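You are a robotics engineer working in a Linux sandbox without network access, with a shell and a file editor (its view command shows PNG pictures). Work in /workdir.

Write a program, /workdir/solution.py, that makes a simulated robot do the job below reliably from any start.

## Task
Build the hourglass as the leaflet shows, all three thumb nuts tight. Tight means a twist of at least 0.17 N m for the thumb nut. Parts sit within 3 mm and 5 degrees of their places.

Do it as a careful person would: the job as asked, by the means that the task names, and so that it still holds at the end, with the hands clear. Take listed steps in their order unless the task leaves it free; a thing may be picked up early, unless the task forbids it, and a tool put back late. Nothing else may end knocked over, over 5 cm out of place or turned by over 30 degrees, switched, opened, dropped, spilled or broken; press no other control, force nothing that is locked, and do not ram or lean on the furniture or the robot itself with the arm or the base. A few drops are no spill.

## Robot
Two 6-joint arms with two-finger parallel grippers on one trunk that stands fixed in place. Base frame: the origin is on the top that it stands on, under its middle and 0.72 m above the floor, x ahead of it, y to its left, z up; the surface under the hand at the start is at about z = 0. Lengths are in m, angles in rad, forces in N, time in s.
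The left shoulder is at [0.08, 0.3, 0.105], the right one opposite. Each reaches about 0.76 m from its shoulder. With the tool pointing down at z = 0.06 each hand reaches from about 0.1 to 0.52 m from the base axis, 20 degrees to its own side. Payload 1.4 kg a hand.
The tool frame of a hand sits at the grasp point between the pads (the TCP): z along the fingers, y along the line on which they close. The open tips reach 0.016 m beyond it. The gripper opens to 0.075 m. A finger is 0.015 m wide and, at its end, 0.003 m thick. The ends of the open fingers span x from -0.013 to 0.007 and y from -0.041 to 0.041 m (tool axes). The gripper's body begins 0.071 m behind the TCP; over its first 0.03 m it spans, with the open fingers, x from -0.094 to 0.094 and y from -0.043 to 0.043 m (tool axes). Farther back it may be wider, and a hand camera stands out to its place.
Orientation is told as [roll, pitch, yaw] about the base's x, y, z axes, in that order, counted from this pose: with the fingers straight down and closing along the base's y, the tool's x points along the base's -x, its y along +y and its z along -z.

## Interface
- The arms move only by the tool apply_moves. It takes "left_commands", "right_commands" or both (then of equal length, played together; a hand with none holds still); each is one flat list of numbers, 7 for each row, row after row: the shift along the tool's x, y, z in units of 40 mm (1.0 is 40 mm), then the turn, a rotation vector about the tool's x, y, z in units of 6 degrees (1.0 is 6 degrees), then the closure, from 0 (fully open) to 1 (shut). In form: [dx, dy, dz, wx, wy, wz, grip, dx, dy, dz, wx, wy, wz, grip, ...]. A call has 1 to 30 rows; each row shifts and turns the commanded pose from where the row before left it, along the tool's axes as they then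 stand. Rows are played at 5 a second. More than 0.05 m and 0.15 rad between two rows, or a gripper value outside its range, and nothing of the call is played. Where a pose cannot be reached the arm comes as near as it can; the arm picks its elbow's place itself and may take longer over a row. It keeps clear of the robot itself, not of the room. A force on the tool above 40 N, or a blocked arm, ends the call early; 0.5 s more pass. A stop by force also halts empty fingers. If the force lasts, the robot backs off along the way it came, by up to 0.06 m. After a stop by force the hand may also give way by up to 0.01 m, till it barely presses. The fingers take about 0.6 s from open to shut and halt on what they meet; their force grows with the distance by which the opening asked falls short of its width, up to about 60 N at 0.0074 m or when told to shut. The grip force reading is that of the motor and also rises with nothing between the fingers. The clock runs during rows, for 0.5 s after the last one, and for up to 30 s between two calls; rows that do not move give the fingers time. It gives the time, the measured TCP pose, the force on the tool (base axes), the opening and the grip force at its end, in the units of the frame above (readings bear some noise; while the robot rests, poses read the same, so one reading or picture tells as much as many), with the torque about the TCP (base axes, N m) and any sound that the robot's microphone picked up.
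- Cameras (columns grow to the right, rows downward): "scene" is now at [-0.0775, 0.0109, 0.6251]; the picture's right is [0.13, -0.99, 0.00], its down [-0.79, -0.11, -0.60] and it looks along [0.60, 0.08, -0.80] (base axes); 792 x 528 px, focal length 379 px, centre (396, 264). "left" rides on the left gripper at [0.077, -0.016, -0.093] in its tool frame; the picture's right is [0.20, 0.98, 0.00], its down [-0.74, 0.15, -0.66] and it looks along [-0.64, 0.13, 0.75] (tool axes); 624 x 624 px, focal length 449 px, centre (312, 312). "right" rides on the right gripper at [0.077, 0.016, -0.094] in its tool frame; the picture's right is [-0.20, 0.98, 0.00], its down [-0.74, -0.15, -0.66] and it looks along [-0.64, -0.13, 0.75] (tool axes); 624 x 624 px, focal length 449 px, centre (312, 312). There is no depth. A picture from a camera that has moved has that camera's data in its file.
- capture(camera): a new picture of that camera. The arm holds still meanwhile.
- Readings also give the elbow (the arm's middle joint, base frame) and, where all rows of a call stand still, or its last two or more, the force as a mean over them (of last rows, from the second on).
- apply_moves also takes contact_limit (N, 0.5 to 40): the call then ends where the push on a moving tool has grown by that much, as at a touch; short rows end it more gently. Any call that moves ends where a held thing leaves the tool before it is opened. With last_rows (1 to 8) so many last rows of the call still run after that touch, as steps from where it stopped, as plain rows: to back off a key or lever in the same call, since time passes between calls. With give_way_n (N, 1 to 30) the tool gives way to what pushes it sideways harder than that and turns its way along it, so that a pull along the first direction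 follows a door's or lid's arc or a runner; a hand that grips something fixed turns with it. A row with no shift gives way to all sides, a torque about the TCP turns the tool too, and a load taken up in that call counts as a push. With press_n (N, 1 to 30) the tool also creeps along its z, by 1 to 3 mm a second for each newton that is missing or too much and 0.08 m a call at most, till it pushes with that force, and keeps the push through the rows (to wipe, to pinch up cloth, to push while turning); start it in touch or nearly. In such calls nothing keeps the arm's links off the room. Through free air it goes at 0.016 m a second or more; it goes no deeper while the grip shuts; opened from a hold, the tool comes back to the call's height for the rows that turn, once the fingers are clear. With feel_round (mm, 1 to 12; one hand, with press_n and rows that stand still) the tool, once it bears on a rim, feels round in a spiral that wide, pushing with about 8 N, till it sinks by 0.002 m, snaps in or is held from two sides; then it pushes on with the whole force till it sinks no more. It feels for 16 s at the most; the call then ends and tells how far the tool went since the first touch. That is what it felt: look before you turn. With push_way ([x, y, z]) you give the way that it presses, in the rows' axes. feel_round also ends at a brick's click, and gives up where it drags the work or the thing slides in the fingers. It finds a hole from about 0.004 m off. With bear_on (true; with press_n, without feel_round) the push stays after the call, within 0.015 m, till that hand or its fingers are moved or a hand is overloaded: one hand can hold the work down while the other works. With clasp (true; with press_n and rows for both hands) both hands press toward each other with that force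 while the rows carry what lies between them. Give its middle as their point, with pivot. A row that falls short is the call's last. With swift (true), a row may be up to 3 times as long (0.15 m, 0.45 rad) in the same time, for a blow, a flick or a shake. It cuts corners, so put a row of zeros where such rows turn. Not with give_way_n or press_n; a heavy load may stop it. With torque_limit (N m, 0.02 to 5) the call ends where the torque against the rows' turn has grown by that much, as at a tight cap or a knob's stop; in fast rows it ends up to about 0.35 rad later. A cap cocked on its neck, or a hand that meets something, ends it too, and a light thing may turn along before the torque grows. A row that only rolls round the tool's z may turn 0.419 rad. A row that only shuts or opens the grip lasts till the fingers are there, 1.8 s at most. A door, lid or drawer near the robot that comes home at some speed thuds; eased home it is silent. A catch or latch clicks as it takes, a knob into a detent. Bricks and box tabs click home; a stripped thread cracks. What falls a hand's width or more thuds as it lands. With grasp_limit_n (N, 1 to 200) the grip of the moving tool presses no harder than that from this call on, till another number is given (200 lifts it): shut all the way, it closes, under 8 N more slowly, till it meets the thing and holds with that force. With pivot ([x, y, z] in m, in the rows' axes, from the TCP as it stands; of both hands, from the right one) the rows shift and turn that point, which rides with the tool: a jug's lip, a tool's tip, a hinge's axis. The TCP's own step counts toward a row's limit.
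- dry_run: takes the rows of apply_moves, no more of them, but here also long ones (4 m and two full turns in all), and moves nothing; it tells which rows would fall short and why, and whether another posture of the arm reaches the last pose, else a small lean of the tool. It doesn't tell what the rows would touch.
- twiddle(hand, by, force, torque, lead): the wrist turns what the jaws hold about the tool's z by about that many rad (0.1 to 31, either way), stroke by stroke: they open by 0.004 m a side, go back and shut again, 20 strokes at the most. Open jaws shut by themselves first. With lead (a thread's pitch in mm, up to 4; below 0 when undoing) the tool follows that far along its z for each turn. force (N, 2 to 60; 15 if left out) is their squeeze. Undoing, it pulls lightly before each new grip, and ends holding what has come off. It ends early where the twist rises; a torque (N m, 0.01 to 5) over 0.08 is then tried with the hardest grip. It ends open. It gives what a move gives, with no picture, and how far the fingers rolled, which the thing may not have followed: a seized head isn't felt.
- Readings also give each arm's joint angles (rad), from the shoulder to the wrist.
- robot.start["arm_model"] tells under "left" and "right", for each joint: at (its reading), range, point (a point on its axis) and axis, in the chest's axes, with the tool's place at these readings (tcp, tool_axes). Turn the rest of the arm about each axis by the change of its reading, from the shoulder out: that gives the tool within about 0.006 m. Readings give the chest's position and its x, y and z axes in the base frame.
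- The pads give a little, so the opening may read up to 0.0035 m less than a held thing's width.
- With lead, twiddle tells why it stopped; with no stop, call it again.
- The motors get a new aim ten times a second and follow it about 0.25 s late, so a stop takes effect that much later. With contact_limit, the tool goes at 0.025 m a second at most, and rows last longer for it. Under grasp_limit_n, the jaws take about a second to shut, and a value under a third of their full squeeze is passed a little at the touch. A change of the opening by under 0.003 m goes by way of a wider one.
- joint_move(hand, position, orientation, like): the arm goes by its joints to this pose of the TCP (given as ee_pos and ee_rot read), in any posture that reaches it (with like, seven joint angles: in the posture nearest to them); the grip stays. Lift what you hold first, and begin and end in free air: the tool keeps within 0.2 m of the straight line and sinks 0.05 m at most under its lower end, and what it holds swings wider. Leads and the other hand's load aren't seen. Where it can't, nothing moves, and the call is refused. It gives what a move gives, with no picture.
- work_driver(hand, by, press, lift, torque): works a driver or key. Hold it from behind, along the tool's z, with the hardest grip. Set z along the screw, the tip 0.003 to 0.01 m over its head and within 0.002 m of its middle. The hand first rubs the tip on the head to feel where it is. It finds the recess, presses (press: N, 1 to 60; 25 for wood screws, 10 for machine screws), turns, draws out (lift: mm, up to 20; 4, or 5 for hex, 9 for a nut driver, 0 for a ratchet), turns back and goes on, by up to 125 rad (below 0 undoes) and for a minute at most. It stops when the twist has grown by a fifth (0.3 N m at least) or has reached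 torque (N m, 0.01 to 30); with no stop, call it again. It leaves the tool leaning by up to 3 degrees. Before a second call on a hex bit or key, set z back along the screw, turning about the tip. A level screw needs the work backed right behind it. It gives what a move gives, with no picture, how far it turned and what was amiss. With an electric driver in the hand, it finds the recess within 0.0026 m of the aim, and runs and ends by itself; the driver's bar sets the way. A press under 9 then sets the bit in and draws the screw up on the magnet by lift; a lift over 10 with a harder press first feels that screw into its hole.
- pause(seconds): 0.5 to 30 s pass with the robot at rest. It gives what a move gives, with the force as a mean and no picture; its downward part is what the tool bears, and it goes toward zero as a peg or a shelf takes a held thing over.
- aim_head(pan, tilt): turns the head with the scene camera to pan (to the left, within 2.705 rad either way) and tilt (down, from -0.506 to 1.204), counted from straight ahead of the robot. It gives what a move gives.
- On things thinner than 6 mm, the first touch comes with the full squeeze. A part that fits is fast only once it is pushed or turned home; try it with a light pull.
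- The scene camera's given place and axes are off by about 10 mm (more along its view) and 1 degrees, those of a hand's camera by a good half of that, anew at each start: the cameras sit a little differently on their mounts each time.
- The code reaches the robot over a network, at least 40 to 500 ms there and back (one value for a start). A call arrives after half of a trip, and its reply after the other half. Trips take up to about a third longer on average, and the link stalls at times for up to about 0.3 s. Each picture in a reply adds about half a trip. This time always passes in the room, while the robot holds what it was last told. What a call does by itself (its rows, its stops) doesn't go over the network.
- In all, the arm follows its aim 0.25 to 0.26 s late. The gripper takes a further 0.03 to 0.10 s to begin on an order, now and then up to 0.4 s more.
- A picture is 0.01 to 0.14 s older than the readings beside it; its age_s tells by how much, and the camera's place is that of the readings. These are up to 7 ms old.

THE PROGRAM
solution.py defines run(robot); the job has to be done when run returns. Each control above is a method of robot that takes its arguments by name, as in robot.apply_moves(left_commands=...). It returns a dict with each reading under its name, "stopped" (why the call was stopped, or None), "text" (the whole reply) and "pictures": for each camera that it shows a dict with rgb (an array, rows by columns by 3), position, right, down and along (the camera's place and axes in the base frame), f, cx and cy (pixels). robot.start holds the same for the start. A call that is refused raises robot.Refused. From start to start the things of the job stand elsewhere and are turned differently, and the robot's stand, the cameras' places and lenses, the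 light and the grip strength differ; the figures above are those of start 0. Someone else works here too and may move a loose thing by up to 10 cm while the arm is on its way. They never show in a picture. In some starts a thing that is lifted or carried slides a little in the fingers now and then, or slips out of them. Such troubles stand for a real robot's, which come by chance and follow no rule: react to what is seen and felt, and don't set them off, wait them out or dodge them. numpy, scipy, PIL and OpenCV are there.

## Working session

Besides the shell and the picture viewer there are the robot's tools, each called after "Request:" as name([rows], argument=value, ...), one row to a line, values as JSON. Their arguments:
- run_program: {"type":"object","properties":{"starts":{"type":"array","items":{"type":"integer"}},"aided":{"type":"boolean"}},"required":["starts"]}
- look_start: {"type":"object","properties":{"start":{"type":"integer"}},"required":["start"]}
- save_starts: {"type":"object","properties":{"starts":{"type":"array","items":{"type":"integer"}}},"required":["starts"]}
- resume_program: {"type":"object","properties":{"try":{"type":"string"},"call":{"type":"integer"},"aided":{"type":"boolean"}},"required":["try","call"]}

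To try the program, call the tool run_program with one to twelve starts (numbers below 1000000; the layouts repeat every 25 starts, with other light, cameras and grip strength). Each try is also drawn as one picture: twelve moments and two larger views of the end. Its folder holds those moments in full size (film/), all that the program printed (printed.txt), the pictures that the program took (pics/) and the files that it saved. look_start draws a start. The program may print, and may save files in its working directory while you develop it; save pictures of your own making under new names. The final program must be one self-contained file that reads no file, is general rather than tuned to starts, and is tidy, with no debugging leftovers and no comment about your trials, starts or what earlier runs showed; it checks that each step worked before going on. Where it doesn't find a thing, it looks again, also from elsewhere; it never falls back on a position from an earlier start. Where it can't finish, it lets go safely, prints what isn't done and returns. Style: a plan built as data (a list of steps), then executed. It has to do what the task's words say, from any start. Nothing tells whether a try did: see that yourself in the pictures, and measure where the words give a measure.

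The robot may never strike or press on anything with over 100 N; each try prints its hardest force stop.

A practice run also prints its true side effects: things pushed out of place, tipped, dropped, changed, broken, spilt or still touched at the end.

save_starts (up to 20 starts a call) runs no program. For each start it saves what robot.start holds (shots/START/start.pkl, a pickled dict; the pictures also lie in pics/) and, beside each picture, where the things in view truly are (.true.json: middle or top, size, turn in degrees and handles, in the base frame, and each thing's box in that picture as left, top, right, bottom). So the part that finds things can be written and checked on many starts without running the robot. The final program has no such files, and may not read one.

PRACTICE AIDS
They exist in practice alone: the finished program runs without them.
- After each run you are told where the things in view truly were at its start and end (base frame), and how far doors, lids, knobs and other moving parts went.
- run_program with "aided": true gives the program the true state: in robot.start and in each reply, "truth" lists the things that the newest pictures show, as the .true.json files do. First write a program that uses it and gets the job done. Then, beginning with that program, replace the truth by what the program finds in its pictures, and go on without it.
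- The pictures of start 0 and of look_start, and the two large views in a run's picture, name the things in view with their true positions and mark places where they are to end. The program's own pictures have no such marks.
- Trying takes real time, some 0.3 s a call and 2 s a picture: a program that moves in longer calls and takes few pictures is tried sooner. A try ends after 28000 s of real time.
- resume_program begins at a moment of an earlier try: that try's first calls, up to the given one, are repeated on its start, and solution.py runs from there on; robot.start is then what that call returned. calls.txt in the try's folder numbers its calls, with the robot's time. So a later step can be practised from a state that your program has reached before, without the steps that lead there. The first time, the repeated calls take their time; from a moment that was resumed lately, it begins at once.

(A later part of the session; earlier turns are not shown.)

View /workdir/tmp/a.png

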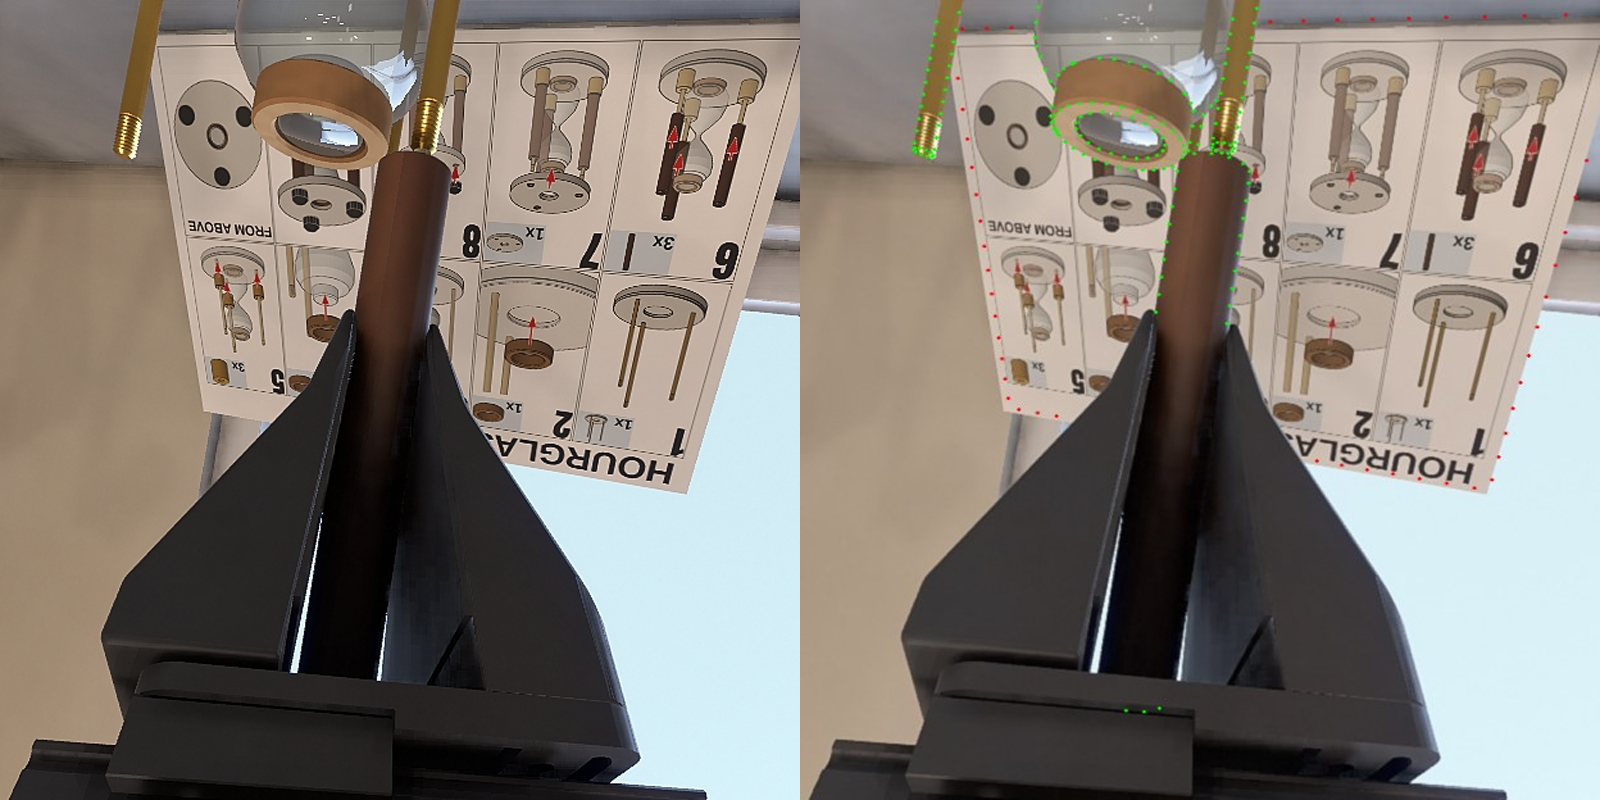

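```bash
cd /workdir; ls runs | tr '\n' ' '; grep -l "feel_round" runs/*/calls.txt runs/*/*.py dev/*.py tmp/*.py 2>/dev/null | head; sed -n 215,250p src/70_world.py; cat src/90_scout.py
```

```text
003_start0 004_start1 004_start4 004_start7 004_start8 005_start1 005_start9 006_start1 008_start1 008_start26 008_start9 009_start9 010_start1 010_start3 010_start9 011_start0 011_start1 011_start26 011_start9 012_start1 012_start10 012_start11 012_start13 012_start19 012_start23 012_start4 012_start5 013_start1 013_start5 013_start9 014_start7 014_start9 015_start27 015_start28 015_start29 015_start31 015_start37 015_start39 015_start42 015_start45 015_start47 016_start39 017_start50 017_start51 017_start55 017_start59 017_start60 017_start61 017_start63 017_start65 017_start66 017_start68 017_start71 017_start74 018_start1 018_start9 019_start1 019_start13 019_start9 020_start1 020_start13 020_start9 021_start1 021_start9 022_start77 022_start78 022_start79 022_start80 022_start81 022_start85 022_start86 022_start87 022_start90 022_start92 022_start94 022_start95                 foot.loosen(2 * sigmas)
                return foot.measure(camera, *moved.softened(doubt(1, 1, 1, 1)))

    def forget(self, thing):
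        stood = thing.found and thing.parent is self.base and thing.sightings > 2
        thing.missed_at = thing.pose if stood else None
        thing.put(self.base, None, np.zeros(6))
        thing.misses, thing.fitted = 0, False
        for other in self.things:
            if other.parent is thing and not other.fitted:
                self.forget(other)

    def accept(self, thing, sighting):
        thing.measure_looks(self.camera, *sighting.softened(model_doubt(thing.shape)))
        thing.misses, thing.seen_at = 0, self.pictures
        thing.sightings += 1
        if self.eye != "scene" and not thing.seen_near and thing.shape not in SCENERY:
            self.bench.append(thing.middle)
        thing.seen_near |= self.eye != "scene"

    def in_reach(self, spots, spread=0.6):
        """Which places, within the spread of the foot, could hold a part.

        What lies beyond the plant belongs to the next workplace.
        """
        near = np.min([norm(spots[:, :2] - arm.base[:2]) for arm in self.arms.values()], 0)
        inside = (near < 0.85) & (spots[:, 0] > -0.12)
        if self.foot.found:
            inside &= norm(spots[:, :2] - self.foot.middle[:2]) < spread
        if self.leaflet.found:
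            front = self.leaflet.pose
            inside &= (spots[:, :2] - front[:2, 3]) @ front[:2, 1] > -WALL_BEHIND_LEAFLET - 0.03
        if self.plant.found and self.foot.found:
            parts = [thing.middle for thing in self.found() if thing.shape not in SCENERY]
            away = unit((self.plant.middle - np.mean(parts, 0))[:2])
            inside &= (spots[:, :2] - self.plant.middle[:2]) @ away < 0.07
# ---------------------------------------------------------------- scouting

CLEAR_RAYS = unit(np.array([[0, -0.28, 1], [0, -0.52, 1], [-0.4, -0.45, 1], [0.4, -0.45, 1]]))
SEARCH_ORDER = (FOOT, TOP, LEAFLET, PLANT, COLUMN, BOARD, BULB, CORK, COLLAR, NUT)
PARKED = np.array([0.0, -0.15, 1.3, 1.45, 0.0, 0.0])
TABLE_SPOTS = np.array(list(itertools.product(np.arange(-0.05, 0.85, 0.05),
                                              np.arange(-0.9, 0.9, 0.05), [0.01])))


class Scout:
    """Brings the cameras to where they can see what is needed."""

    def __init__(self, world, movers):
        self.world, self.movers = world, movers
        self.parked, self.calibrated, self.at_work = set(), set(), None
        self.hopes = np.ones(len(TABLE_SPOTS))   # that something there has been overlooked

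    def lift_hands(self):
        self.world.take_in("scene", self.world.robot.start["pictures"]["scene"])
        self.comb(SEARCH_ORDER[:4])
        for mover in self.movers.values():
            mover.rise()

    def survey(self):
        """Finds the parts, first with the head's camera and then from nearer by."""
        world = self.world
        self.sweep_head(SEARCH_ORDER[:7], (0.7, -0.7))
        for mover in self.movers.values():
            self.park(mover)
        self.sweep_head(SEARCH_ORDER, (-0.55, 0.1, 0.7))
        if not world.foot.found:
            self.search(FOOT)
        mover = self.nearest(world.foot.middle)
        self.ready(mover)
        for thing in world.found():
            if thing.found and not thing.seen_near and thing.shape not in SCENERY:
                if norm(thing.middle - mover.arm.base) < 0.75:
                    self.view(mover, thing.middle, 0.3, thing)
                    self.comb(SEARCH_ORDER)
        for thing in world.things:
            if not thing.found and thing.shape not in SCENERY:
                with contextlib.suppress(Trouble):
                    self.search(thing.shape)

    def nearest(self, point):
        """The arm for looking at a point; one that is at work is preferred."""
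        return min(self.movers.values(), key=lambda mover: norm(point - mover.arm.base)
                   + 0.1 * (mover in self.parked) - 0.15 * (mover in self.calibrated))

    def make_way(self, mover):
        for other in self.movers.values():
            if other is not mover:
                self.park(other)
        self.parked.discard(mover)
        self.at_work = mover

    def ready(self, mover):
        """Clears the other arm away, and learns this one's errors if they are not known."""
        self.make_way(mover)
        eyes = []
        for views in range(8 * (mover not in self.calibrated)):
            self.view(mover, self.world.foot.middle, 0.3, self.world.foot, eyes)
            self.comb(SEARCH_ORDER)
            if views >= 2 and mover.arm.knows_tips and self.world.sees(self.world.foot):
                self.calibrated.add(mover)
                break
            if not self.world.foot.found:
                break
        if mover not in self.calibrated:
            raise Trouble("the hand's camera doesn't make out the foot")

    def park(self, mover):
        """Folds an arm up and turns it aside."""
        if mover in self.parked:
            return
        postures = np.tile(PARKED, (14, 1))
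        postures[:, 0] = mover.arm.sign * np.arange(14) * 0.11
        clear = mover.room().clearance(postures)
        mover.travel(postures[(clear + 10 * MM * abs(postures[:, 0])).argmax()])
        self.parked.add(mover)

    def glance(self, point):
        """Looks at a point with the head's camera."""
        way = point - self.world.head.pose[:3, 3]
        self.world.robot.aim_head(pan=float(heading(way)),
                                  tilt=float(min(np.arctan2(-way[2], norm(way[:2])), 1.2)))
        self.world.look("scene")

    def sweep_head(self, shapes, pans):
        for pan in pans:
            self.world.robot.aim_head(pan=pan, tilt=0.9)
            self.world.look("scene")
            self.comb(shapes)

    def comb(self, shapes, fallen=(), around=None):
        """Forgets what is not where it was, and searches the last picture for these shapes."""
        world = self.world
        for thing in world.found():
            built_on = thing is world.foot and world.bulb.fitted
            if thing.parent is world.base and not built_on:
                if thing.misses > min(thing.sightings - 1, 1) or world.is_false(thing):
                    world.forget(thing)
        for shape in shapes:
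            columns = [thing.middle for thing in world.loose(COLUMN)]
            if shape is not BOARD:
                world.discover(shape, around=around)
            elif columns:
                world.discover(shape, around=np.median(columns, 0))
            if shape in fallen or shape is BULB and world.pictures > 3:
                world.discover(shape, True, around)
        spots = carry(inverse(world.camera.pose), TABLE_SPOTS)
        seen = world.matcher(None).visible(spots)
        self.hopes[seen] *= np.clip(1.3 * norm(spots[seen]) - 0.25, 0.15, 0.9)

    def view(self, mover, point, distance, thing=None, eyes=None):
        """Looks at a point with a hand's camera, from elsewhere than the eyes listed."""
        arm, eyes = mover.arm, [] if eyes is None else eyes
        axes, spots, sizes = np.indices((len(HAND_AXES), len(CLEAR_RAYS), 3)).reshape(3, -1)
        cameras, scales = (HAND_AXES @ arm.camera.local)[axes], 1.3 ** sizes
        rays = dot(cameras[:, :3, :3], CLEAR_RAYS[spots, None])
        cameras[:, :3, 3] = point - rays * distance * scales[:, None]
        tools = cameras @ inverse(arm.camera.local)
        postures, spare = arm.solve(tools)
        costs = (6 * scales + 2 * norm((postures - arm.joints) * LEVERS) + 2 * (spots > 0)
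                 + 8 * (rays[:, 2] + 0.75) ** 2 + 100 * np.maximum(0.2 - tools[:, 2, 3], 0) ** 1.5
                 + 10 * np.maximum(abs(postures[:, 0]) - 1.2, 0)
                 + np.where((spare > 0.08) & (tools[:, 2, 3] > 0.12), 0, np.inf))
        for eye in eyes:
            costs += 9 * np.exp(-norm(rays - unit(point - eye)) / 0.4)
        best = costs.argsort()[:250]
        best = best[np.isfinite(costs[best])]
        gap = None if arm.knows_tips else FULL_GAP
        clear = mover.room(gap).clearance(postures[best]) if len(best) else np.zeros(1)
        if clear.max() > 8 * MM:
            wanted = 20 * MM if mover in self.calibrated else 45 * MM
            costs = costs[best] + 1000 * np.maximum(wanted - clear, 0) + 100 * (clear <= 8 * MM)
            for other in self.world.found():
                for solid in other.shape.solids if other is not thing else ():
                    local = carry(inverse(other.pose), np.vstack([point, cameras[best, :3, 3]]))
                    costs += 4 * solid.crosses(local[0], local[1:], 8 * MM)
            self.make_way(mover)
            with contextlib.suppress(Barred):
                mover.travel(postures[best[costs.argmin()]], gap)
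        self.world.look(arm.side)
        eyes.append(arm.camera.pose[:3, 3])

    def search(self, shape, around=None):
        """Looks where it is most likely to be, until one more thing of this shape is found."""
        world = self.world
        missing = sum(not thing.found for thing in world.all_of(shape))
        self.hopes = np.maximum(self.hopes / self.hopes[world.in_reach(TABLE_SPOTS)].max(), 0.02)
        if around is not None:
            self.hopes += 10 * np.exp(-(norm(TABLE_SPOTS[:, :2] - around[:2]) / 0.12) ** 2)
        eyes = []
        for eye in 3 * ["hand"] * world.foot.found + 3 * ["head"] + 9 * ["hand"]:
            spot = self.likeliest_spot(shape)
            if eye == "head":
                for mover in self.movers.values():
                    self.park(mover)
                self.glance(spot)
            else:
                self.view(self.nearest(spot), spot, 0.33, eyes=eyes)
            self.hopes[norm(TABLE_SPOTS - spot) < 0.1] *= 0.5
            self.comb(SEARCH_ORDER, fallen=[shape])
            if sum(not thing.found for thing in world.all_of(shape)) < missing:
                return
        raise Trouble(f"a {shape.name} is nowhere to be seen")

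    def likeliest_spot(self, shape):
        world = self.world
        middle = np.mean(world.bench, 0) if world.bench else np.array([0.35, 0, 0])
        odds = (self.hopes * world.in_reach(TABLE_SPOTS, spread_of(shape))
                * np.exp(-(norm(TABLE_SPOTS - middle) / 0.3) ** 2))
        nearness = np.exp(-(norm(TABLE_SPOTS - TABLE_SPOTS[:, None]) / 0.1) ** 2)
        return TABLE_SPOTS[(nearness @ odds).argmax()]
```

```bash
cd /workdir; cat src/85_grasp.py src/80_room.py
```

```text
# ------------------------------------------------------------------ grasps

SPINS = np.arange(0, 360, 10) * DEG
HOVER = 60 * MM
REGRASP = 6.0   # the cost of setting a part down and taking it again
HAND_AXES = np.array([hand_axes(azimuth * DEG, tilt * DEG) @ turn(Z, roll * DEG)
                      for azimuth in range(0, 360, 15) for tilt in (12, 22, 32, 45, 60)
                      for roll in range(0, 360, 20)])
SHUT_FINGERS = np.array([[x, y * thickness, z] for y in (-1, 1) for back in (0, 1)
                         for z, least, thickness in np.linspace((16, -7, 3), (-12, -28, 7), 12)
                         for x in [least if back else 7]]) * MM


@dataclass
class Grip:
    """A way to hold a part: the tool's pose in the part's frame, and the jaws' settings."""
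    tool: np.ndarray
    width: float
    opening: float
    force: float
    penalty: float
    fits: bool = True   # whether it may serve to fit the part, not just to move it about


def pinches(width, opening, force, tilts, tip_heights, asides=(0,)):
    """Grips across an upright part, with the fingertips down to some heights (mm, degrees)."""
    grips = []
    for tilt, (rank, height), aside in itertools.product(tilts, enumerate(tip_heights), asides):
        tool = hand_axes(0, tilt * DEG)
        tool[:3, 3] = -tool[:3, :3] @ PAD + [0, aside * MM, 0]
        tool[2, 3] += height * MM - carry(tool, FINGERTIPS[1].corners)[:, 2].min()
        grips.append(Grip(tool, width * MM, opening * MM, force,
                          0.3 * rank + abs(tilt - 27) / 60))
    return grips


def clasps(width, opening, force, tilts, height, short, fits=True, skews=(0,)):
    """Grips for a lying part, at a height on its axis, with the pads so far short of the axis."""
    return [Grip(shift(z=height * MM) @ hand_axes(0, tilt * DEG) @ turn(Z, askew * DEG)
                 @ shift(*-PAD - short * MM * UP),
                 width * MM, opening * MM, force, 1.5 + abs(askew) / 12, fits)
            for tilt, askew in itertools.product(tilts, skews)]


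def in_view(grips):
    """Lets only such grips fit a part as show the hand's camera the rod below it."""
    depths = np.arange(0, 100, 2) * MM
    for grip in grips:
        rod = carry(inverse(grip.tool @ camera_mount("left")), -np.outer(depths, UP))
        depth = depths[(abs(rod[:, :2]) < 0.67 * rod[:, 2:]).all(1)].max(initial=0)
        grip.fits = depth >= 26 * MM
        grip.penalty += grip.fits * 8 * np.exp(-depth / (20 * MM))
    return grips


GRIPS = {
    CORK: pinches(40, 58, 10, (-30, -22, -15, 0, 12, 20, 27, 34, 40, 45), (2.5,)),
    BULB: (pinches(24, 46, 36, (20, 27, 35, 45, 60, 75), (142,))
           + clasps(56, 70, 32, (30, 45, 60, 75, 90, 105, 120, -45, -60, -75, -90), 123, -3, False)
           + clasps(56, 70, 32, (75, 90, 105, 120, 135, -60, -75, -90), 29, -3, False)
           + [grip for height in (123, 29) for grip in clasps(
               56, 70, 32, (60, 75, 90, 105, 120, -60, -75, -90, -105), height, -3, False, (-22, 22))]),
    COLLAR: in_view(pinches(19.6, 40, 35, (-15, 0, 12, 20, 27, 34, 42, 55, 65), (13,))
                    + clasps(19.6, 40, 35, (40, 60, 75, 90, 105, 125), 15, 3)),
    COLUMN: in_view(pinches(16, 38, 48, (20, 27, 35, 45, 55), (32, 44, 58))
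                    + pinches(16, 38, 48, (27, 45, 60, 75), (75, 95))
                    + clasps(16, 38, 48, (45, 60, 75, 90, 105, 125), 36, 4)
                    + clasps(16, 38, 48, (45, 60, 75, 90, 105, 125), 80, 4)),
    TOP: pinches(53, 72, 45, (12, 17, 22, 27, 33), (3,), (41.5, -41.5)),
    NUT: in_view(pinches(24, 44, 15, (-15, 0, 12, 17, 22, 27, 33, 45, 55), (2,))
                 + clasps(24, 44, 15, (40, 60, 75, 90, 110, -135), 9, 1)),
}
STROKE_STEP = 5 * DEG
STROKE_GRIPS = pinches(24, 40, 20, (12, 17, 22, 27, 33, 45), (3,))


@dataclass
class Seat:
    """Where a part belongs on the foot, and the ways by which it can be brought there."""
    shape: Shape
    pose: np.ndarray
    ways: list              # each a list of shifts from the seat, ending with none
    entry: float            # the height above the seat at which it must be in line
    slides: bool = False    # whether it may slide down the last stretch by itself
    mate: Shape = None      # the loose part, fitted before, that it must be in line with


@dataclass
class Approach:
    """Postures that lead the hand to a part or a seat."""
    cost: float
    postures: np.ndarray = None
    spin: float = 0.0
    way: np.ndarray = None


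@dataclass
class Pick:
    """Which arm takes which part, and how."""
    cost: float
    arm: Arm = None
    part: Thing = None
    grip: Grip = None
    approach: Approach = None


def cheapest(options):
    return min(options, key=lambda option: option.cost)


def stations(corners, step=20 * MM):
    """Points along a broken line."""
    corners = np.array(corners, float)
    return np.vstack([corners[0]] + [np.linspace(a, b, int(norm(b - a) / step) + 2)[1:]
                                     for a, b in zip(corners, corners[1:])])


def posture_costs(room, tools, reserve=0.0):
    """Postures for tool poses, and a cost that is infinite where they can't be taken.

    The reserve is an angle to keep from the joints' limits for what is not known yet.
    """
    joints, spare = room.arm.solve(tools)
    spare = spare - reserve
    usable = spare > 0.03
    clear = np.zeros(spare.shape)
    if usable.any():
        clear[usable] = room.clearance(joints[usable])
    costs = 8 * np.exp(-np.maximum(clear, 0) / (5 * MM)) + 3 * np.exp(-abs(spare) / 0.1)
    return joints, np.where(usable & (clear > 0.5 * MM), costs, np.inf)


def pick_approaches(world, arm, part, grip):
    """For each spin about the part's axis, the way down to this grip."""
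    spins = SPINS
    if abs(part.pose[2, 2]) < 0.9:
        spins = heading(part.pose[2]) + np.r_[-30:31:10, 150:211:10] * DEG
    grasps = part.pose @ turn(Z, spins) @ grip.tool
    summit = max(carry(part.pose, solid.corners)[:, 2].max() for solid in part.shape.solids)
    hover = max(HOVER, summit - grasps[0, 2, 3] + 35 * MM)
    room = Room(world, arm, grip.opening, touched=[part])
    joints, costs = posture_costs(room, shift(z=np.linspace(hover, 0, 5)) @ grasps[:, None])
    costs = costs.max(1) + 6 * abs(grasps[:, 2, 1]) + grip.penalty
    return [Approach(*entry) for entry in zip(costs, joints, spins)]


def seat_approaches(world, arm, part, in_hand, gap, seat, spins, reserve):
    """For each spin about the seat's axis, the best way to bring a held part there."""
    room = Room(world, arm, gap, (part, in_hand), grazed=world.assembly())
    best = [Approach(np.inf)] * len(spins)
    for rank, way in enumerate(seat.ways):
        way = stations(way, 12 * MM if seat.slides else 20 * MM)
        poses = shift(*way.T) @ (seat.pose @ turn(Z, spins))[:, None]
        joints, costs = posture_costs(room, world.foot.pose @ poses @ inverse(in_hand), reserve)
        costs = np.maximum.accumulate(costs, 1) + 0.2 * (rank > 0)
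        may_stop = way[:, 2] < seat.entry - 15 * MM if seat.slides else norm(way) < 1e-9
        costs = np.where(may_stop, costs + way[:, 2] / (25 * MM), np.inf)
        for i, end in enumerate(costs.argmin(1)):
            if costs[i, end] < best[i].cost:
                best[i] = Approach(costs[i, end], joints[i, :end + 1], spins[i], way[:end + 1])
    return best


def seat_spins(shape):
    return np.arange(3) * 120 * DEG if shape is TOP else SPINS


def fitting_costs(world, arm, part, grip, seat):
    """For each spin about the seat's axis, how hard it is to fit a part held by this grip."""
    if not grip.fits:
        return np.full(len(SPINS), np.inf)
    landings = seat_approaches(world, arm, part, inverse(grip.tool), grip.width + 8 * MM, seat,
                               SPINS, 0.03)
    return np.array([landing.cost for landing in landings])


class Places:
    """Free places on the table, where a part can be set down to be taken in another way."""

    def __init__(self, world, part):
        self.world, self.part, shape = world, part, part.shape
        bench = Solid([[x + aside, y - aside, z] for x, y, _ in world.bench + [world.foot.middle]
                       for z in (-1, 1) for aside in (-0.02, 0.02)])
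        spots = np.array(list(itertools.product(np.arange(0, 0.6, 0.02),
                                                np.arange(-0.7, 0.7, 0.02), [0])))
        reach = np.min([norm(spots - arm.base) for arm in world.arms.values()], 0)
        spots = spots[(bench.distance(spots) < 0.02) & (reach > 0.2) & (reach < 0.5)]
        balls = np.vstack([HEAD_POLE] + [balls_of(thing.shape, thing.pose)
                                         for thing in world.found() if thing is not part])
        room = (norm(spots[:, None, :2] - balls[:, :2]) - balls[:, 3]).min(1) - shape.radius
        chosen = []
        for i in np.argsort(-room):
            if room[i] > 25 * MM and (norm(spots[chosen] - spots[i]) > 0.07).all():
                chosen.append(i)
        rests = [np.eye(4)]
        if shape not in (CORK, TOP):
            rests += [shift(z=shape.radius) @ turn(Z, yaw) @ turn(Y, np.pi / 2)
                      @ shift(z=-shape.height / 2) for yaw in np.arange(0, 360, 30) * DEG]
        places = [(shift(*spots[i]) @ rest, 3 * np.exp(-room[i] / 0.05) + lean(rest))
                  for i, rest in itertools.product(chosen[:16], rests)]
        if part.taken_from is not None and lean(part.taken_from) < 5 * DEG:
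            places.append((part.taken_from, 3.0))
        self.poses = np.reshape([pose @ turn(Z, SPINS[::2]) for pose, _ in places],
                                (-1, len(SPINS) // 2, 4, 4))
        self.penalties = np.array([penalty for _, penalty in places])

    def reaching(self, arm, in_hand, gap):
        """For each place and spin, the cost of holding the part there."""
        room = Room(self.world, arm, gap, (self.part, in_hand), touched=[self.part])
        tools = self.poses @ inverse(in_hand)
        level = abs(tools[..., 2, 1]) < 0.25
        costs = np.full(level.shape, np.inf)
        costs[level] = posture_costs(room, shift(z=[0, HOVER]) @ tools[level][:, None])[1].max(1)
        return costs + self.penalties[:, None]

    def onward(self, seat):
        """What it costs to get the part to the seat from each (arm, grip), and from each place."""
        holds = list(itertools.product(self.world.arms.values(), GRIPS[seat.shape]))
        table = np.array([self.reaching(arm, inverse(grip.tool), grip.opening).min(1) + grip.penalty
                          for arm, grip in holds])
        from_holds = direct = np.array([fitting_costs(self.world, arm, self.part, grip, seat).min()
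                                        for arm, grip in holds])
        for _ in range(3):
            from_places = (table + from_holds[:, None]).min(0) + REGRASP
            from_holds = np.minimum(direct, (table + from_places).min(1, initial=np.inf))
        return from_holds, from_places


def choose_pick(world, parts, seat, by_table=False):
    """The pick that serves best for both taking and fitting, maybe by way of the table."""
    best = Pick(np.inf)
    onward = Places(world, parts[0]).onward(seat)[0] if by_table else None
    for i, (arm, grip) in enumerate(itertools.product(world.arms.values(), GRIPS[seat.shape])):
        picks = [(part, pick) for part in parts if norm(part.middle - arm.base) < 0.8
                 and (grip.fits or by_table)
                 for pick in pick_approaches(world, arm, part, grip) if pick.cost < best.cost]
        if not picks:
            continue
        costs = onward[[i]] if by_table else fitting_costs(world, arm, picks[0][0], grip, seat)
        for part, pick in picks:
            fitting = costs
            if seat.shape is TOP and not by_table:
                fitting = costs[abs(wrap(SPINS - pick.spin, 120 * DEG)) < 5 * DEG]
            best = cheapest([best, Pick(pick.cost + fitting.min(), arm, part, grip, pick)])
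    return best


def pushes(world, arm, ring, start, goal):
    """The best way for the shut fingertips to push a ring over the foot.

    Gives the cost, and the tool's pose when it touches the ring at the start.
    """
    way = unit((goal - start) * [1, 1, 0])
    tips = carry(HAND_AXES, SHUT_FINGERS)
    heights = tips[..., 2] - tips[..., 2].min(1, keepdims=True)
    ahead = tips @ way
    low = np.where(heights < 7.5 * MM, ahead, -1)
    weights = np.exp((low - low.max(1, keepdims=True)) / (0.7 * MM))[..., None]
    front = (weights * tips).sum(1) / weights.sum(1)
    tools = HAND_AXES.copy()
    tools[:, :3, 3] = start - CORK.radius * way - front
    tools[:, 2, 3] = FOOT_HEIGHT + 2 * MM - tips[..., 2].min(1)
    tools = tools[np.where(heights < 14 * MM, ahead, -1).max(1) < low.max(1) + MM]
    steps = np.outer([-8 * MM, norm((goal - start)[:2])], way)
    joints, costs = posture_costs(Room(world, arm, 0.0, touched=[ring], grazed=[world.foot]),
                                  shift(*steps.T) @ tools[:, None])
    costs = costs.max(1) - 2 * np.exp(-norm((joints[:, 0] - arm.joints) * LEVERS) / 0.05)
    return costs.min(), tools[costs.argmin()]


def choose_press(world, top):
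    """The arm and the tool's pose for pressing the top's higher side with the shut fingertips."""
    high = heading(-top.pose[:3, 2])
    spots = (top.pose @ shift(z=TOP.height))[:3, 3] + np.array(
        [turn(Z, high + aside)[:3, 0] for aside in (0, -0.6, 0.6)]) * 32 * MM
    tips = carry(HAND_AXES, SHUT_FINGERS)
    lowest = tips[range(len(tips)), tips[..., 2].argmin(1)]
    tools = np.tile(HAND_AXES, (len(spots), 1, 1))
    tools[:, :3, 3] = (spots[:, None] - lowest).reshape(-1, 3)
    options = []
    for arm in world.arms.values():
        room = Room(world, arm, 0.0, touched=[top], grazed=world.all_of(CORK) + [world.bulb])
        costs = posture_costs(room, shift(z=np.array([25 * MM, 0])) @ tools[:, None])[1].max(1)
        costs += 4 * lean(tools @ POINT_DOWN)
        options.append((costs.min(), arm, tools[costs.argmin()]))
    cost, arm, tool = min(options, key=lambda option: option[0])
    if np.isinf(cost):
        raise Trouble("the fingers can't get at the marble top")
    return arm, tool


def choose_stroke(world, nut):
    """The arm, the grip and the spins, from first to last, that turn a nut farthest clockwise."""
    best, most = None, 15 * DEG
    for arm, grip in itertools.product(world.arms.values(), STROKE_GRIPS):
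        room = Room(world, arm, grip.opening, touched=[nut], grazed=[world.top])
        spins = heading(nut.middle - arm.base) + np.arange(18, -19, -1) * STROKE_STEP
        tools = shift(*nut.pose[:3, 3]) @ turn(Z, spins) @ grip.tool
        costs = posture_costs(room, shift(z=np.array([0, 12 * MM])) @ tools[:, None])[1]
        free = costs.max(1) < 4.5
        for fits, run in itertools.groupby(range(len(spins)), free.item):
            run = spins[list(run)]
            if fits and run[0] - run[-1] - 4 * grip.penalty ** 2 > most:
                best, most = (arm, grip, run), run[0] - run[-1] - 4 * grip.penalty ** 2
    if best is None:
        raise Trouble("the hand has no room to turn the thumb nut")
    return best


def from_above(shape, x, y, z, entry, slides=False, mate=None):
    """A seat that is reached straight down from over the rods."""
    way = [(0, 0, ROD_TOP + 14 * MM - z), (0, 0, 0)]
    return Seat(shape, shift(x, y, z), [way], entry, slides, mate)


def between_rods(shape, z, entry, mate=None):
    """A seat in the foot's recess, reached from above or through a gap between the rods."""
    seat = from_above(shape, 0, 0, z, entry, mate=mate)
    low = entry + 14 * MM
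    seat.ways += [[(*-2 * rod, low), (0, 0, low), (0, 0, 0)] for rod in RODS]
    return seat


def in_gap(rod):
    """A place for a cork ring on the foot, in the gap opposite a rod."""
    ways = [[(*-out * rod, up * MM), (0, 0, 12 * MM), (0, 0, 0)]
            for out, up in ((0.6, 30), (0.8, 14), (0, 55))]
    return Seat(CORK, shift(*-1.08 * rod, FOOT_HEIGHT), ways, 0.0)


def on_rod(shape, rod, z):
    return from_above(shape, *RODS[rod], z, ROD_TOP - z, shape is not NUT)
# -------------------------------------------------------------------- room

AMPLE = 50 * MM
PADDING = {"link": 6 * MM, "palm": 0.0, "camera": 5 * MM, "finger": 0.0, "tip": 0.0}
HEAD_POLE = np.array([[0, 0, 0.02, 0.055], [-0.04, 0, 0.62, 0.08]]
                     + [[-0.03, 0, z, 0.045] for z in np.arange(0.08, 0.58, 0.04)])


def balls_of(shape, pose, padding=0.0):
    return np.c_[carry(pose, shape.balls[:, :3]), shape.balls[:, 3] + padding]


def gap_to_balls(body, poses, balls):
    """For each pose of a solid or a load, how far it is from the nearest ball."""
    gaps = np.full(len(poses), AMPLE)
    centres = carry(poses, body.centre[None])[:, 0]
    reach = body.radius + AMPLE + balls[:, 3]
    near = ((balls[:, :3] + reach[:, None] > centres.min(0))
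            & (balls[:, :3] - reach[:, None] < centres.max(0))).all(1)
    balls, reach = balls[near], reach[near]
    squares = (dot(centres, centres)[:, None] - 2 * centres @ balls[:, :3].T
               + dot(balls[:, :3], balls[:, :3]))
    i, j = np.nonzero(squares < reach ** 2)
    local = np.einsum("ki,kij->kj", balls[j, :3] - poses[i, :3, 3], poses[i, :3, :3])
    np.minimum.at(gaps, i, body.distance(local) - balls[j, 3])
    return gaps


class Room:
    """The room about one arm.

    The load is a (thing, pose in the tool) that the hand carries. The fingers may
    come up to the touched things; the fingertips and the load to the grazed ones.
    Only such a hand, or a straddling one, may have things between its open fingers.
    """

    def __init__(self, world, arm, gap, load=None, touched=(), grazed=(), straddling=False):
        self.arm, self.wall = arm, world.wall()
        self.landing = bool(touched or grazed)
        self.parts = arm.body(gap)
        if load is not None:
            self.parts += [("load", TOOL, load[1], solid) for solid in load[0].shape.solids]
        elif not (straddling or self.landing) and gap > MM:
            between_fingers = Solid.box((-0.02, 0.007), (-gap / 2, gap / 2), (-0.07, 0.012))
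            self.parts.append(("tip", TOOL, np.eye(4), between_fingers))
        fixed = [HEAD_POLE] + [other.balls() for other in world.arms.values() if other is not arm]
        fixed += [balls_of(thing.shape, thing.missed_at) for thing in world.things
                  if not thing.found and thing.missed_at is not None]
        things = {thing: balls_of(thing.shape, thing.pose, world.padding(thing))
                  for thing in world.found() if load is None or thing is not load[0]}
        spared = {"finger": touched, "tip": [*touched, *grazed], "load": grazed}
        self.balls = {name: np.vstack(fixed + [balls for thing, balls in things.items()
                                               if thing not in spared.get(name, ())])
                      for name in [*PADDING, "load"]}

    def clearance(self, joints):
        """For each posture, the least distance to anything; below 0 where it collides."""
        frames = link_frames(self.arm.base, joints.reshape(-1, 6))
        wrist_out = dot(frames[:, 4, :3, 3] - self.arm.base, frames[:, 0, :3, 0])
        least = np.minimum(self.arm.guard_gaps(joints.reshape(-1, 6) - self.arm.errors[0]),
                           np.minimum(AMPLE, wrist_out - 40 * MM))
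        for posture in self.arm.barred:
            least = np.minimum(least, sweep(posture, joints.reshape(-1, 6)) - 25 * MM)
        for name, link, local, solid in self.parts:
            poses = frames[:, link] @ local
            corners = carry(poses, solid.corners)
            gaps = [gap_to_balls(solid, poses, self.balls[name]),
                    (corners @ self.wall[:3] + self.wall[3]).min(1)]
            if link > 1:
                grazing = self.landing and name in ("tip", "load")
                gaps.append(corners[..., 2].min(1) + 12 * MM * grazing)
            least = np.minimum(least, np.min(gaps, 0) - PADDING.get(name, 0.0))
        return least.reshape(joints.shape[:-1])

    def route(self, start, goal):
        """Postures from the start to the goal, by way of raised postures where that is safer."""
        ends = np.array([start, goal])
        floors = self.clearance(ends) - 1.5 * MM
        costs = {}

        def cost(corners):
            total = 0.0
            for a, b in zip(corners, corners[1:]):
                key = (a.tobytes(), b.tobytes())
                if key not in costs:
                    postures = between(a, b, 12 * MM)
                    clear = self.clearance(postures)
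                    risk = 1 + 40 * np.exp(-np.maximum(clear, 0) / (10 * MM))
                    floor = (floors + 0.07 * sweep(ends, postures[:, None])).min(1)
                    passable = (clear > np.minimum(floor, 5 * MM)).all()
                    costs[key] = risk.mean() * sweep(a, b) if passable else np.inf
                total += costs[key]
                if total >= best_cost:
                    break
            return total

        def raised(joints, angle):
            return np.clip(joints - [0, angle, 0, 0, 0, 0], LOWEST + 0.05, HIGHEST - 0.05)

        lifts = sorted(itertools.product((0, 0.2, 0.45, 0.8), repeat=2), key=sum)
        best, best_cost = None, np.inf
        dice = np.random.default_rng(0)
        for i, lift in zip(range(200), itertools.cycle(lifts)):
            vias = [raised(start, lift[0]), raised(goal, lift[1])]
            if i >= len(lifts):
                if best is not None and (i > 60 or best_cost < 0.3 + 4 * sweep(start, goal)):
                    break
                vias.insert(1, raised(sum(vias) / 2 + 0.35 * dice.standard_normal(6), 0.2))
            corners = [start, *vias, goal]
            total = cost(corners)
            if total < best_cost:
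                best, best_cost = corners, total
        if best is None:
            raise Trouble("there is no free way for the arm")
        return np.vstack([between(a, b, 12 * MM) for a, b in zip(best, best[1:]) if (a != b).any()]
                         or [goal])


LEVERS = np.array([0.42, 0.42, 0.4, 0.25, 0.2, 0.13])


def sweep(start, goal):
    """About how far the hand moves between two postures."""
    return norm((goal - start) * LEVERS)


def between(start, goal, step):
    count = int(sweep(start, goal) / step) + 1
    return np.linspace(start, goal, count + 1)[1:]
```

```bash
cd /workdir; cat src/20_shapes.py | sed -n 1,250p; cat src/30_kinematics.py | sed -n 1,30p
```

```text
# ------------------------------------------------------------------ shapes
# A part's frame lies in the middle of its underside, with z along its axis.

FOOT_HEIGHT = 18 * MM
RECESS_FLOOR, BULB_LEVEL = 13 * MM, 14 * MM
ROD_TOP = 184 * MM
RODS = 51 * MM * circle(3)[:, :2]
COLUMN_LEVEL, TOP_LEVEL, NUT_LEVEL = 43 * MM, 161 * MM, 173 * MM
NUT_START = 179 * MM   # where a nut rests before its thread takes
UPPER_RING_LEVEL = 155 * MM
BOARD_HEIGHT = 8 * MM

# Colours against the table's, as (warmth, greenness, lightness): mean, spread.
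TINTS = {
    "brass": ((0.95, 0.21, -0.5), (0.40, 0.08, 0.7)),
    "cork": ((0.58, 0.03, -0.25), (0.15, 0.05, 0.5)),
    "walnut": ((0.62, -0.04, -1.1), (0.22, 0.06, 0.45)),
    "black": ((0.12, 0.0, -1.7), (0.22, 0.08, 0.55)),
    "marble": ((0.01, 0.0, 0.3), (0.08, 0.04, 0.25)),
    "wood": ((0.42, 0.02, -0.05), (0.13, 0.04, 0.45)),
    "paper": ((0.16, 0.01, 0.15), (0.08, 0.04, 0.35)),
    "leaf": ((0.25, 0.45, -0.7), (0.35, 0.2, 0.7)),
    "sand": ((0.0, 0.0, -0.55), (0.12, 0.04, 0.3)),
}


class Shape:
    """What a kind of thing looks like and how much room it takes."""

    def __init__(self, name, height, radius, tint, spacing, mass=0.0):
        self.name, self.height, self.radius = name, height, radius
        self.tint, self.spacing, self.mass = tint, spacing, mass
        self.edges = np.zeros((0, 4, 3))  # point, tangent, normals of the two faces
        self.crisp = np.zeros(0, bool)    # which edges show against the shape itself
        self.glass = None                 # the (radius, z) profile of a body of glass
        self.flanks = np.zeros((0, 6))    # axis x, y, radius, z, normal's radial and z part
        self.skin = np.zeros((0, 2, 3))   # point and normal where it shows its tint
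        self.balls = np.zeros((0, 4))     # centre and radius
        self.solids = []

    def lathe(self, profile, at=(0, 0), tinted=True, spacing=None):
        """Adds a round surface. The (radius, z) profile in mm runs out, up and in."""
        spacing = spacing or self.spacing
        profile = np.array(profile, float) * MM
        steps = np.diff(profile, axis=0)
        normals = unit(steps[:, ::-1] * [1, -1])
        for start, step, normal in zip(profile, steps, normals):
            count = max(1, round(norm(step) / spacing))
            rings = start + step * (np.arange(count)[:, None] + 0.5) / count
            if normal[0] > 0.05:
                flanks = [[*at, *ring, *normal] for ring in rings]
                self.flanks = np.vstack([self.flanks, flanks])
            if tinted and normal[0] > -0.5:
                for radius, z in rings[count // 4::2]:
                    out = circle(8)
                    skin = np.stack([out * radius + [*at, z], out * normal[0] + UP * normal[1]], 1)
                    self.skin = np.vstack([self.skin, skin])
        for (radius, z), before, after in zip(profile[1:], normals, normals[1:]):
            bend = before[0] * after[1] - before[1] * after[0]
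            if bend > 0.1:
                if min(before[0], after[0]) < -0.5:
                    before = after = max(before, after, key=lambda normal: normal[0])
                self.rim(radius, z, before, after, at, spacing, bend > 0.8)
        return self

    def add_edges(self, edges, crisp=True):
        self.edges = np.vstack([self.edges, edges])
        self.crisp = np.r_[self.crisp, np.full(len(edges), crisp)]
        return self

    def rim(self, radius, z, before, after, at, spacing, crisp=True):
        out = circle(max(10, round(2 * np.pi * radius / spacing)))
        faces = [out * normal[0] + UP * normal[1] for normal in (before, after)]
        return self.add_edges(np.stack([out * radius + [*at, z], cross(UP, out), *faces], 1), crisp)

    def line(self, start, end, face, other_face):
        count = max(1, round(norm(end - start) / self.spacing))
        edges = [[start + (end - start) * (i + 0.5) / count, unit(end - start), face, other_face]
                 for i in range(count)]
        return self.add_edges(edges)

    def sheet(self, corner, across, along):
        """Adds a flat rectangle whose front is the side of across x along."""
        front = unit(cross(across, along))
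        corners = corner + np.array([0 * across, across, across + along, along])
        for start, end in zip(corners, np.roll(corners, -1, 0)):
            self.line(start, end, front, -unit(cross(front, end - start)))
        spots = itertools.product(np.linspace(0.06, 0.94, 5), repeat=2)
        self.skin = np.array([[corner + a * across + b * along, front] for a, b in spots])
        self.solids.append(Solid(np.vstack([corners, corners - 2 * MM * front])))
        return self

    def add_balls(self, centres, radius):
        centres = np.reshape(centres, (-1, 3))
        self.balls = np.vstack([self.balls, np.c_[centres, np.full(len(centres), radius)]])
        return self

    def pillar(self, radius, low, high, at=(0, 0)):
        """Takes up the room of an upright cylinder."""
        self.solids.append(Solid.prism([(radius, low), (radius, high)], at,
                                       16 if radius > 0.03 else 8))
        size = min(radius, (high - low) / 2)
        if size > 0.7 * radius:
            count = int((high - low) / max(radius, 5 * MM)) + 1
            heights = np.linspace(low + 0.7 * size, high - 0.7 * size, count)
            return self.add_balls([[*at, z] for z in heights], radius)
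        for ring in np.arange(radius - size, 0.01, -3 * size):
            self.add_balls(circle(int(4.5 * ring / size)) * ring + [*at, low + size], size)
        return self

    def outline(self, eye):
        """Points of the outline seen from the eye, with the normals that lie across it.

        The third result marks the points that border on the background.
        """
        points, tangents, faces = self.edges[:, 0], self.edges[:, 1], self.edges[:, 2:]
        rays = unit(eye - points)
        facing = dot(faces, rays[:, None])
        across = unit(cross(rays, tangents))
        across *= np.where(dot(across, faces.sum(1)) < 0, -1, 1)[:, None]
        border = facing.min(1) < 0
        shown = np.where(self.crisp, facing.max(1) > 0.12, border & (facing.max(1) > 0))

        axis, (radius, z, outward, upward) = self.flanks[:, :2], self.flanks[:, 2:].T
        away = eye[:2] - axis
        cosine = (radius - upward / outward * (eye[2] - z)) / (norm(away) + 1e-9)
        grazed = np.tile(abs(cosine) < 0.97, 2)
        half = np.arccos(np.clip(cosine, -1, 1))
        angles = (heading(away) + np.array([half, -half])).reshape(2, -1, 1)
        out = np.concatenate([np.cos(angles), np.sin(angles), 0 * angles], -1)
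        limbs = (out * radius[:, None] + np.c_[axis, z]).reshape(-1, 3)
        normals = (out * outward[:, None] + UP * upward[:, None]).reshape(-1, 3)
        points = np.vstack([points[shown], limbs[grazed]])
        kept = slice(None) if self.glass is None else ~self.against_glass(eye, points)
        return (points[kept], np.vstack([across[shown], normals[grazed]])[kept],
                np.r_[border[shown], np.ones(grazed.sum(), bool)][kept])

    def against_glass(self, eye, points):
        """Which points have the glass body in front of or behind them."""
        spots = points + np.linspace(-0.12, 0.12, 41)[:, None, None] * unit(eye - points)
        radii = np.interp(spots[..., 2], *self.glass.T[::-1], left=0, right=0)
        return (norm(spots[..., :2]) < radii - 0.5 * MM).any(0)

    def patches(self, eye):
        """Points that show the tint to the eye."""
        points, normals = self.skin[:, 0], self.skin[:, 1]
        points = points[dot(normals, unit(eye - points)) > 0.45]
        return points[::1 + len(points) // 30]


def tube(name, radius, bore, height, tint, spacing, mass):
    shape = Shape(name, height * MM, radius * MM, tint, spacing * MM, mass)
    shape.lathe([(bore, 1), (bore, 0), (radius, 0), (radius, height), (bore, height),
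                 (bore, height - 1)])
    return shape.pillar(radius * MM, 0, height * MM)


def make_foot():
    shape = Shape("marble foot", ROD_TOP, 67 * MM, "brass", 7 * MM, 0.9)
    shape.lathe([(67, 0), (67, 18), (21, 18), (21, 13)], tinted=False)
    shape.pillar(67 * MM, 0, FOOT_HEIGHT)
    for rod in RODS:
        shape.lathe([(2.5, 20), (2.5, 146)], rod)
        shape.lathe([(2.5, 146), (2.5, 184), (0, 184)], rod, spacing=3.5 * MM)
        shape.pillar(2.5 * MM, FOOT_HEIGHT, ROD_TOP, rod)
    return shape


def make_top():
    shape = Shape("marble top", 12 * MM, 67 * MM, "brass", 6 * MM, 0.45)
    shape.lathe([(60, 0), (67, 0), (67, 12), (15.5, 12), (15.5, 10)], tinted=False)
    for rod in RODS:
        shape.lathe([(5.7, 12), (3.5, 12)], rod)
        shape.rim(5.7 * MM, 12 * MM, (0, 1), (0, 1), rod, 3 * MM)
    return shape.pillar(67 * MM, 0, 12 * MM)


def make_cork():
    shape = Shape("cork ring", 12 * MM, 20 * MM, "cork", 4 * MM, 0.003)
    shape.lathe([(13, 0), (19.1, 0), (20.1, 1), (20.1, 11), (19.1, 12), (13, 12)])
    shape.crisp |= abs(shape.edges[:, 0, 2] - 6 * MM) > 5.5 * MM
    for z, up in ((1, -1), (11, 1)):
        shape.rim(13 * MM, z * MM, (0, up), (0, up), (0, 0), shape.spacing)
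    return shape.pillar(20 * MM, 0, 12 * MM)


def make_bulb():
    half = [(0, 0), (10.5, 0), (12, 1.2), (12, 11.1), (23.4, 14.1), (27.7, 21.3), (28.2, 34.3),
            (23.7, 47), (9.4, 65.3), (3.2, 72.2)]
    profile = half + [(radius, 152 - z) for radius, z in half[::-1]]
    shape = Shape("glass bulb", 152 * MM, 27.5 * MM, "sand", 4 * MM, 0.15).lathe(profile)
    shape.glass = np.array(profile) * MM
    shape.skin = shape.skin[abs(shape.skin[:, 0, 2] - 28 * MM) < 14 * MM]
    for flip, base in ((1, 0), (-1, shape.height)):
        shape.solids.append(Solid.prism([(r * MM, base + flip * z * MM) for r, z in half[4:]]))
        for radius, z in ((12, 7), (27.5, 33), (20, 47), (10, 63)):
            shape.add_balls([0, 0, base + flip * z * MM], radius * MM)
    return shape


def make_nut():
    shape = Shape("thumb nut", 18 * MM, 12.2 * MM, "black", 2.5 * MM, 0.01)
    shape.lathe([(4, 0), (12.2, 0), (12.2, 11.5), (10.5, 14), (7.5, 16.3), (4, 17.6), (0, 18)])
    return shape.pillar(12.2 * MM, 0, 18 * MM)


def make_leaflet():
    """It faces along its y axis; its frame lies under the middle of its lower edge."""
    across, along = np.array([-0.42, 0, 0]), np.array([0, -0.153, 0.263])
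    shape = Shape("leaflet", 0.265, 0.21, "paper", 20 * MM).sheet(-across / 2, across, along)
    behind = -10 * MM * unit(cross(across, along))
    spots = itertools.product(np.linspace(-0.48, 0.48, 21), np.linspace(0.03, 0.97, 14))
    return shape.add_balls([a * across + b * along + behind for a, b in spots], 12 * MM)


def make_board():
    shape = Shape("parts board", BOARD_HEIGHT, 0.11, "wood", 10 * MM)
    shape.sheet(np.array([-0.09, -0.07, BOARD_HEIGHT]), np.array([0.18, 0, 0]),
                np.array([0, 0.14, 0]))
    spots = itertools.product(np.linspace(-0.085, 0.085, 13), np.linspace(-0.065, 0.065, 10), [0])
    return shape.add_balls(list(spots), 2 * MM)


def make_plant():
    shape = Shape("plant", 0.21, 0.07, "leaf", 8 * MM)
    shape.lathe([(20, 0), (45, 0), (45, 50), (41, 50)], tinted=False).lathe([(9, 55), (7, 105)])
    crown = [[out * 8 * MM + z * UP, out] for out in circle(8) for z in (0.15, 0.17)]
    shape.skin = np.vstack([shape.skin, crown])
    shape.pillar(45 * MM, 0, 50 * MM)
    return shape.add_balls([0, 0, 0.09], 0.03).add_balls([0, 0, 0.15], 0.075)


def make_fingertips():
    """The edges that a hand's camera sees of its own open fingers, in the tool's frame."""
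    shape = Shape("fingertips", 16 * MM, 40 * MM, "black", 1.2 * MM)
    front = unit(np.array([1.0, 0, -1]))
    for side in (1, -1):
        for ends in (((4.5, 37.5, 14.55), (-4.5, 37.5, 14.25)),
                     ((-10.7, 37.5, 8), (-19.9, 37.5, -3)), ((6.6, 40.2, 13), (6.6, 43.3, -4))):
            shape.line(*np.array(ends) * [MM, side * MM, MM], front, front)
    return shape


FOOT, TOP, CORK, BULB, NUT = make_foot(), make_top(), make_cork(), make_bulb(), make_nut()
COLLAR = tube("brass collar", 9.8, 3.3, 25, "brass", 2.5, 0.06)
COLUMN = tube("walnut column", 8, 3.3, 118, "walnut", 4, 0.015)
LEAFLET, BOARD, PLANT = make_leaflet(), make_board(), make_plant()
OPEN_FINGERS = make_fingertips()
DISC = Shape("marble disc", 15 * MM, 67 * MM, "marble", 9 * MM).lathe(
    [(67, 14), (67, 15), (19, 15), (19, 14)])
# -------------------------------------------------------------- kinematics
# Joints: base turn, shoulder, elbow, wrist pitch, wrist yaw, roll.

SHOULDER, UPPER_ARM, FOREARM, BEND = (0.02, 0.0, 0.105), 0.264, 0.2522, 0.2402
WRIST, HAND, CRANK = 0.074, 0.1663, 0.044
CHAIN = [(shift(), Z), (shift(*SHOULDER), Y), (shift(z=UPPER_ARM) @ turn(Y, -BEND), Y),
         (shift(z=FOREARM) @ turn(Y, BEND), Y), (shift(z=WRIST), X), (shift(), Z)]
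TOOL = len(CHAIN)
LOWEST = np.array([-2.55, -1.536, 0.035, -1.536, -1.536, -2.059])
HIGHEST = np.array([2.55, 2.059, 3.054, 1.536, 1.536, 2.059])
POINT_DOWN = turn(Y, np.pi)
FULL_GAP = 75 * MM
PAD = np.array([0.5 * MM, 0, 9 * MM])   # the spot of the fingertips that bears on a part


def link_frames(base, joints):
    """The frames of the six links and of the tool."""
    frame, frames = shift(*base), []
    for i, (offset, axis) in enumerate(CHAIN):
        frame = frame @ offset @ turn(axis, joints[..., i])
        frames.append(frame)
    return np.stack(frames + [frame @ shift(CRANK, 0, HAND)], -3)


def joint_twists(base, joints):
    """One column for each joint: its motion as a twist about the base's origin."""
    frames = link_frames(base, joints)
    axes = np.array([frames[i, :3, axis] for i, (_, axis) in enumerate(CHAIN)])
    return np.vstack([cross(frames[:TOOL, :3, 3], axes).T, axes.T])
```

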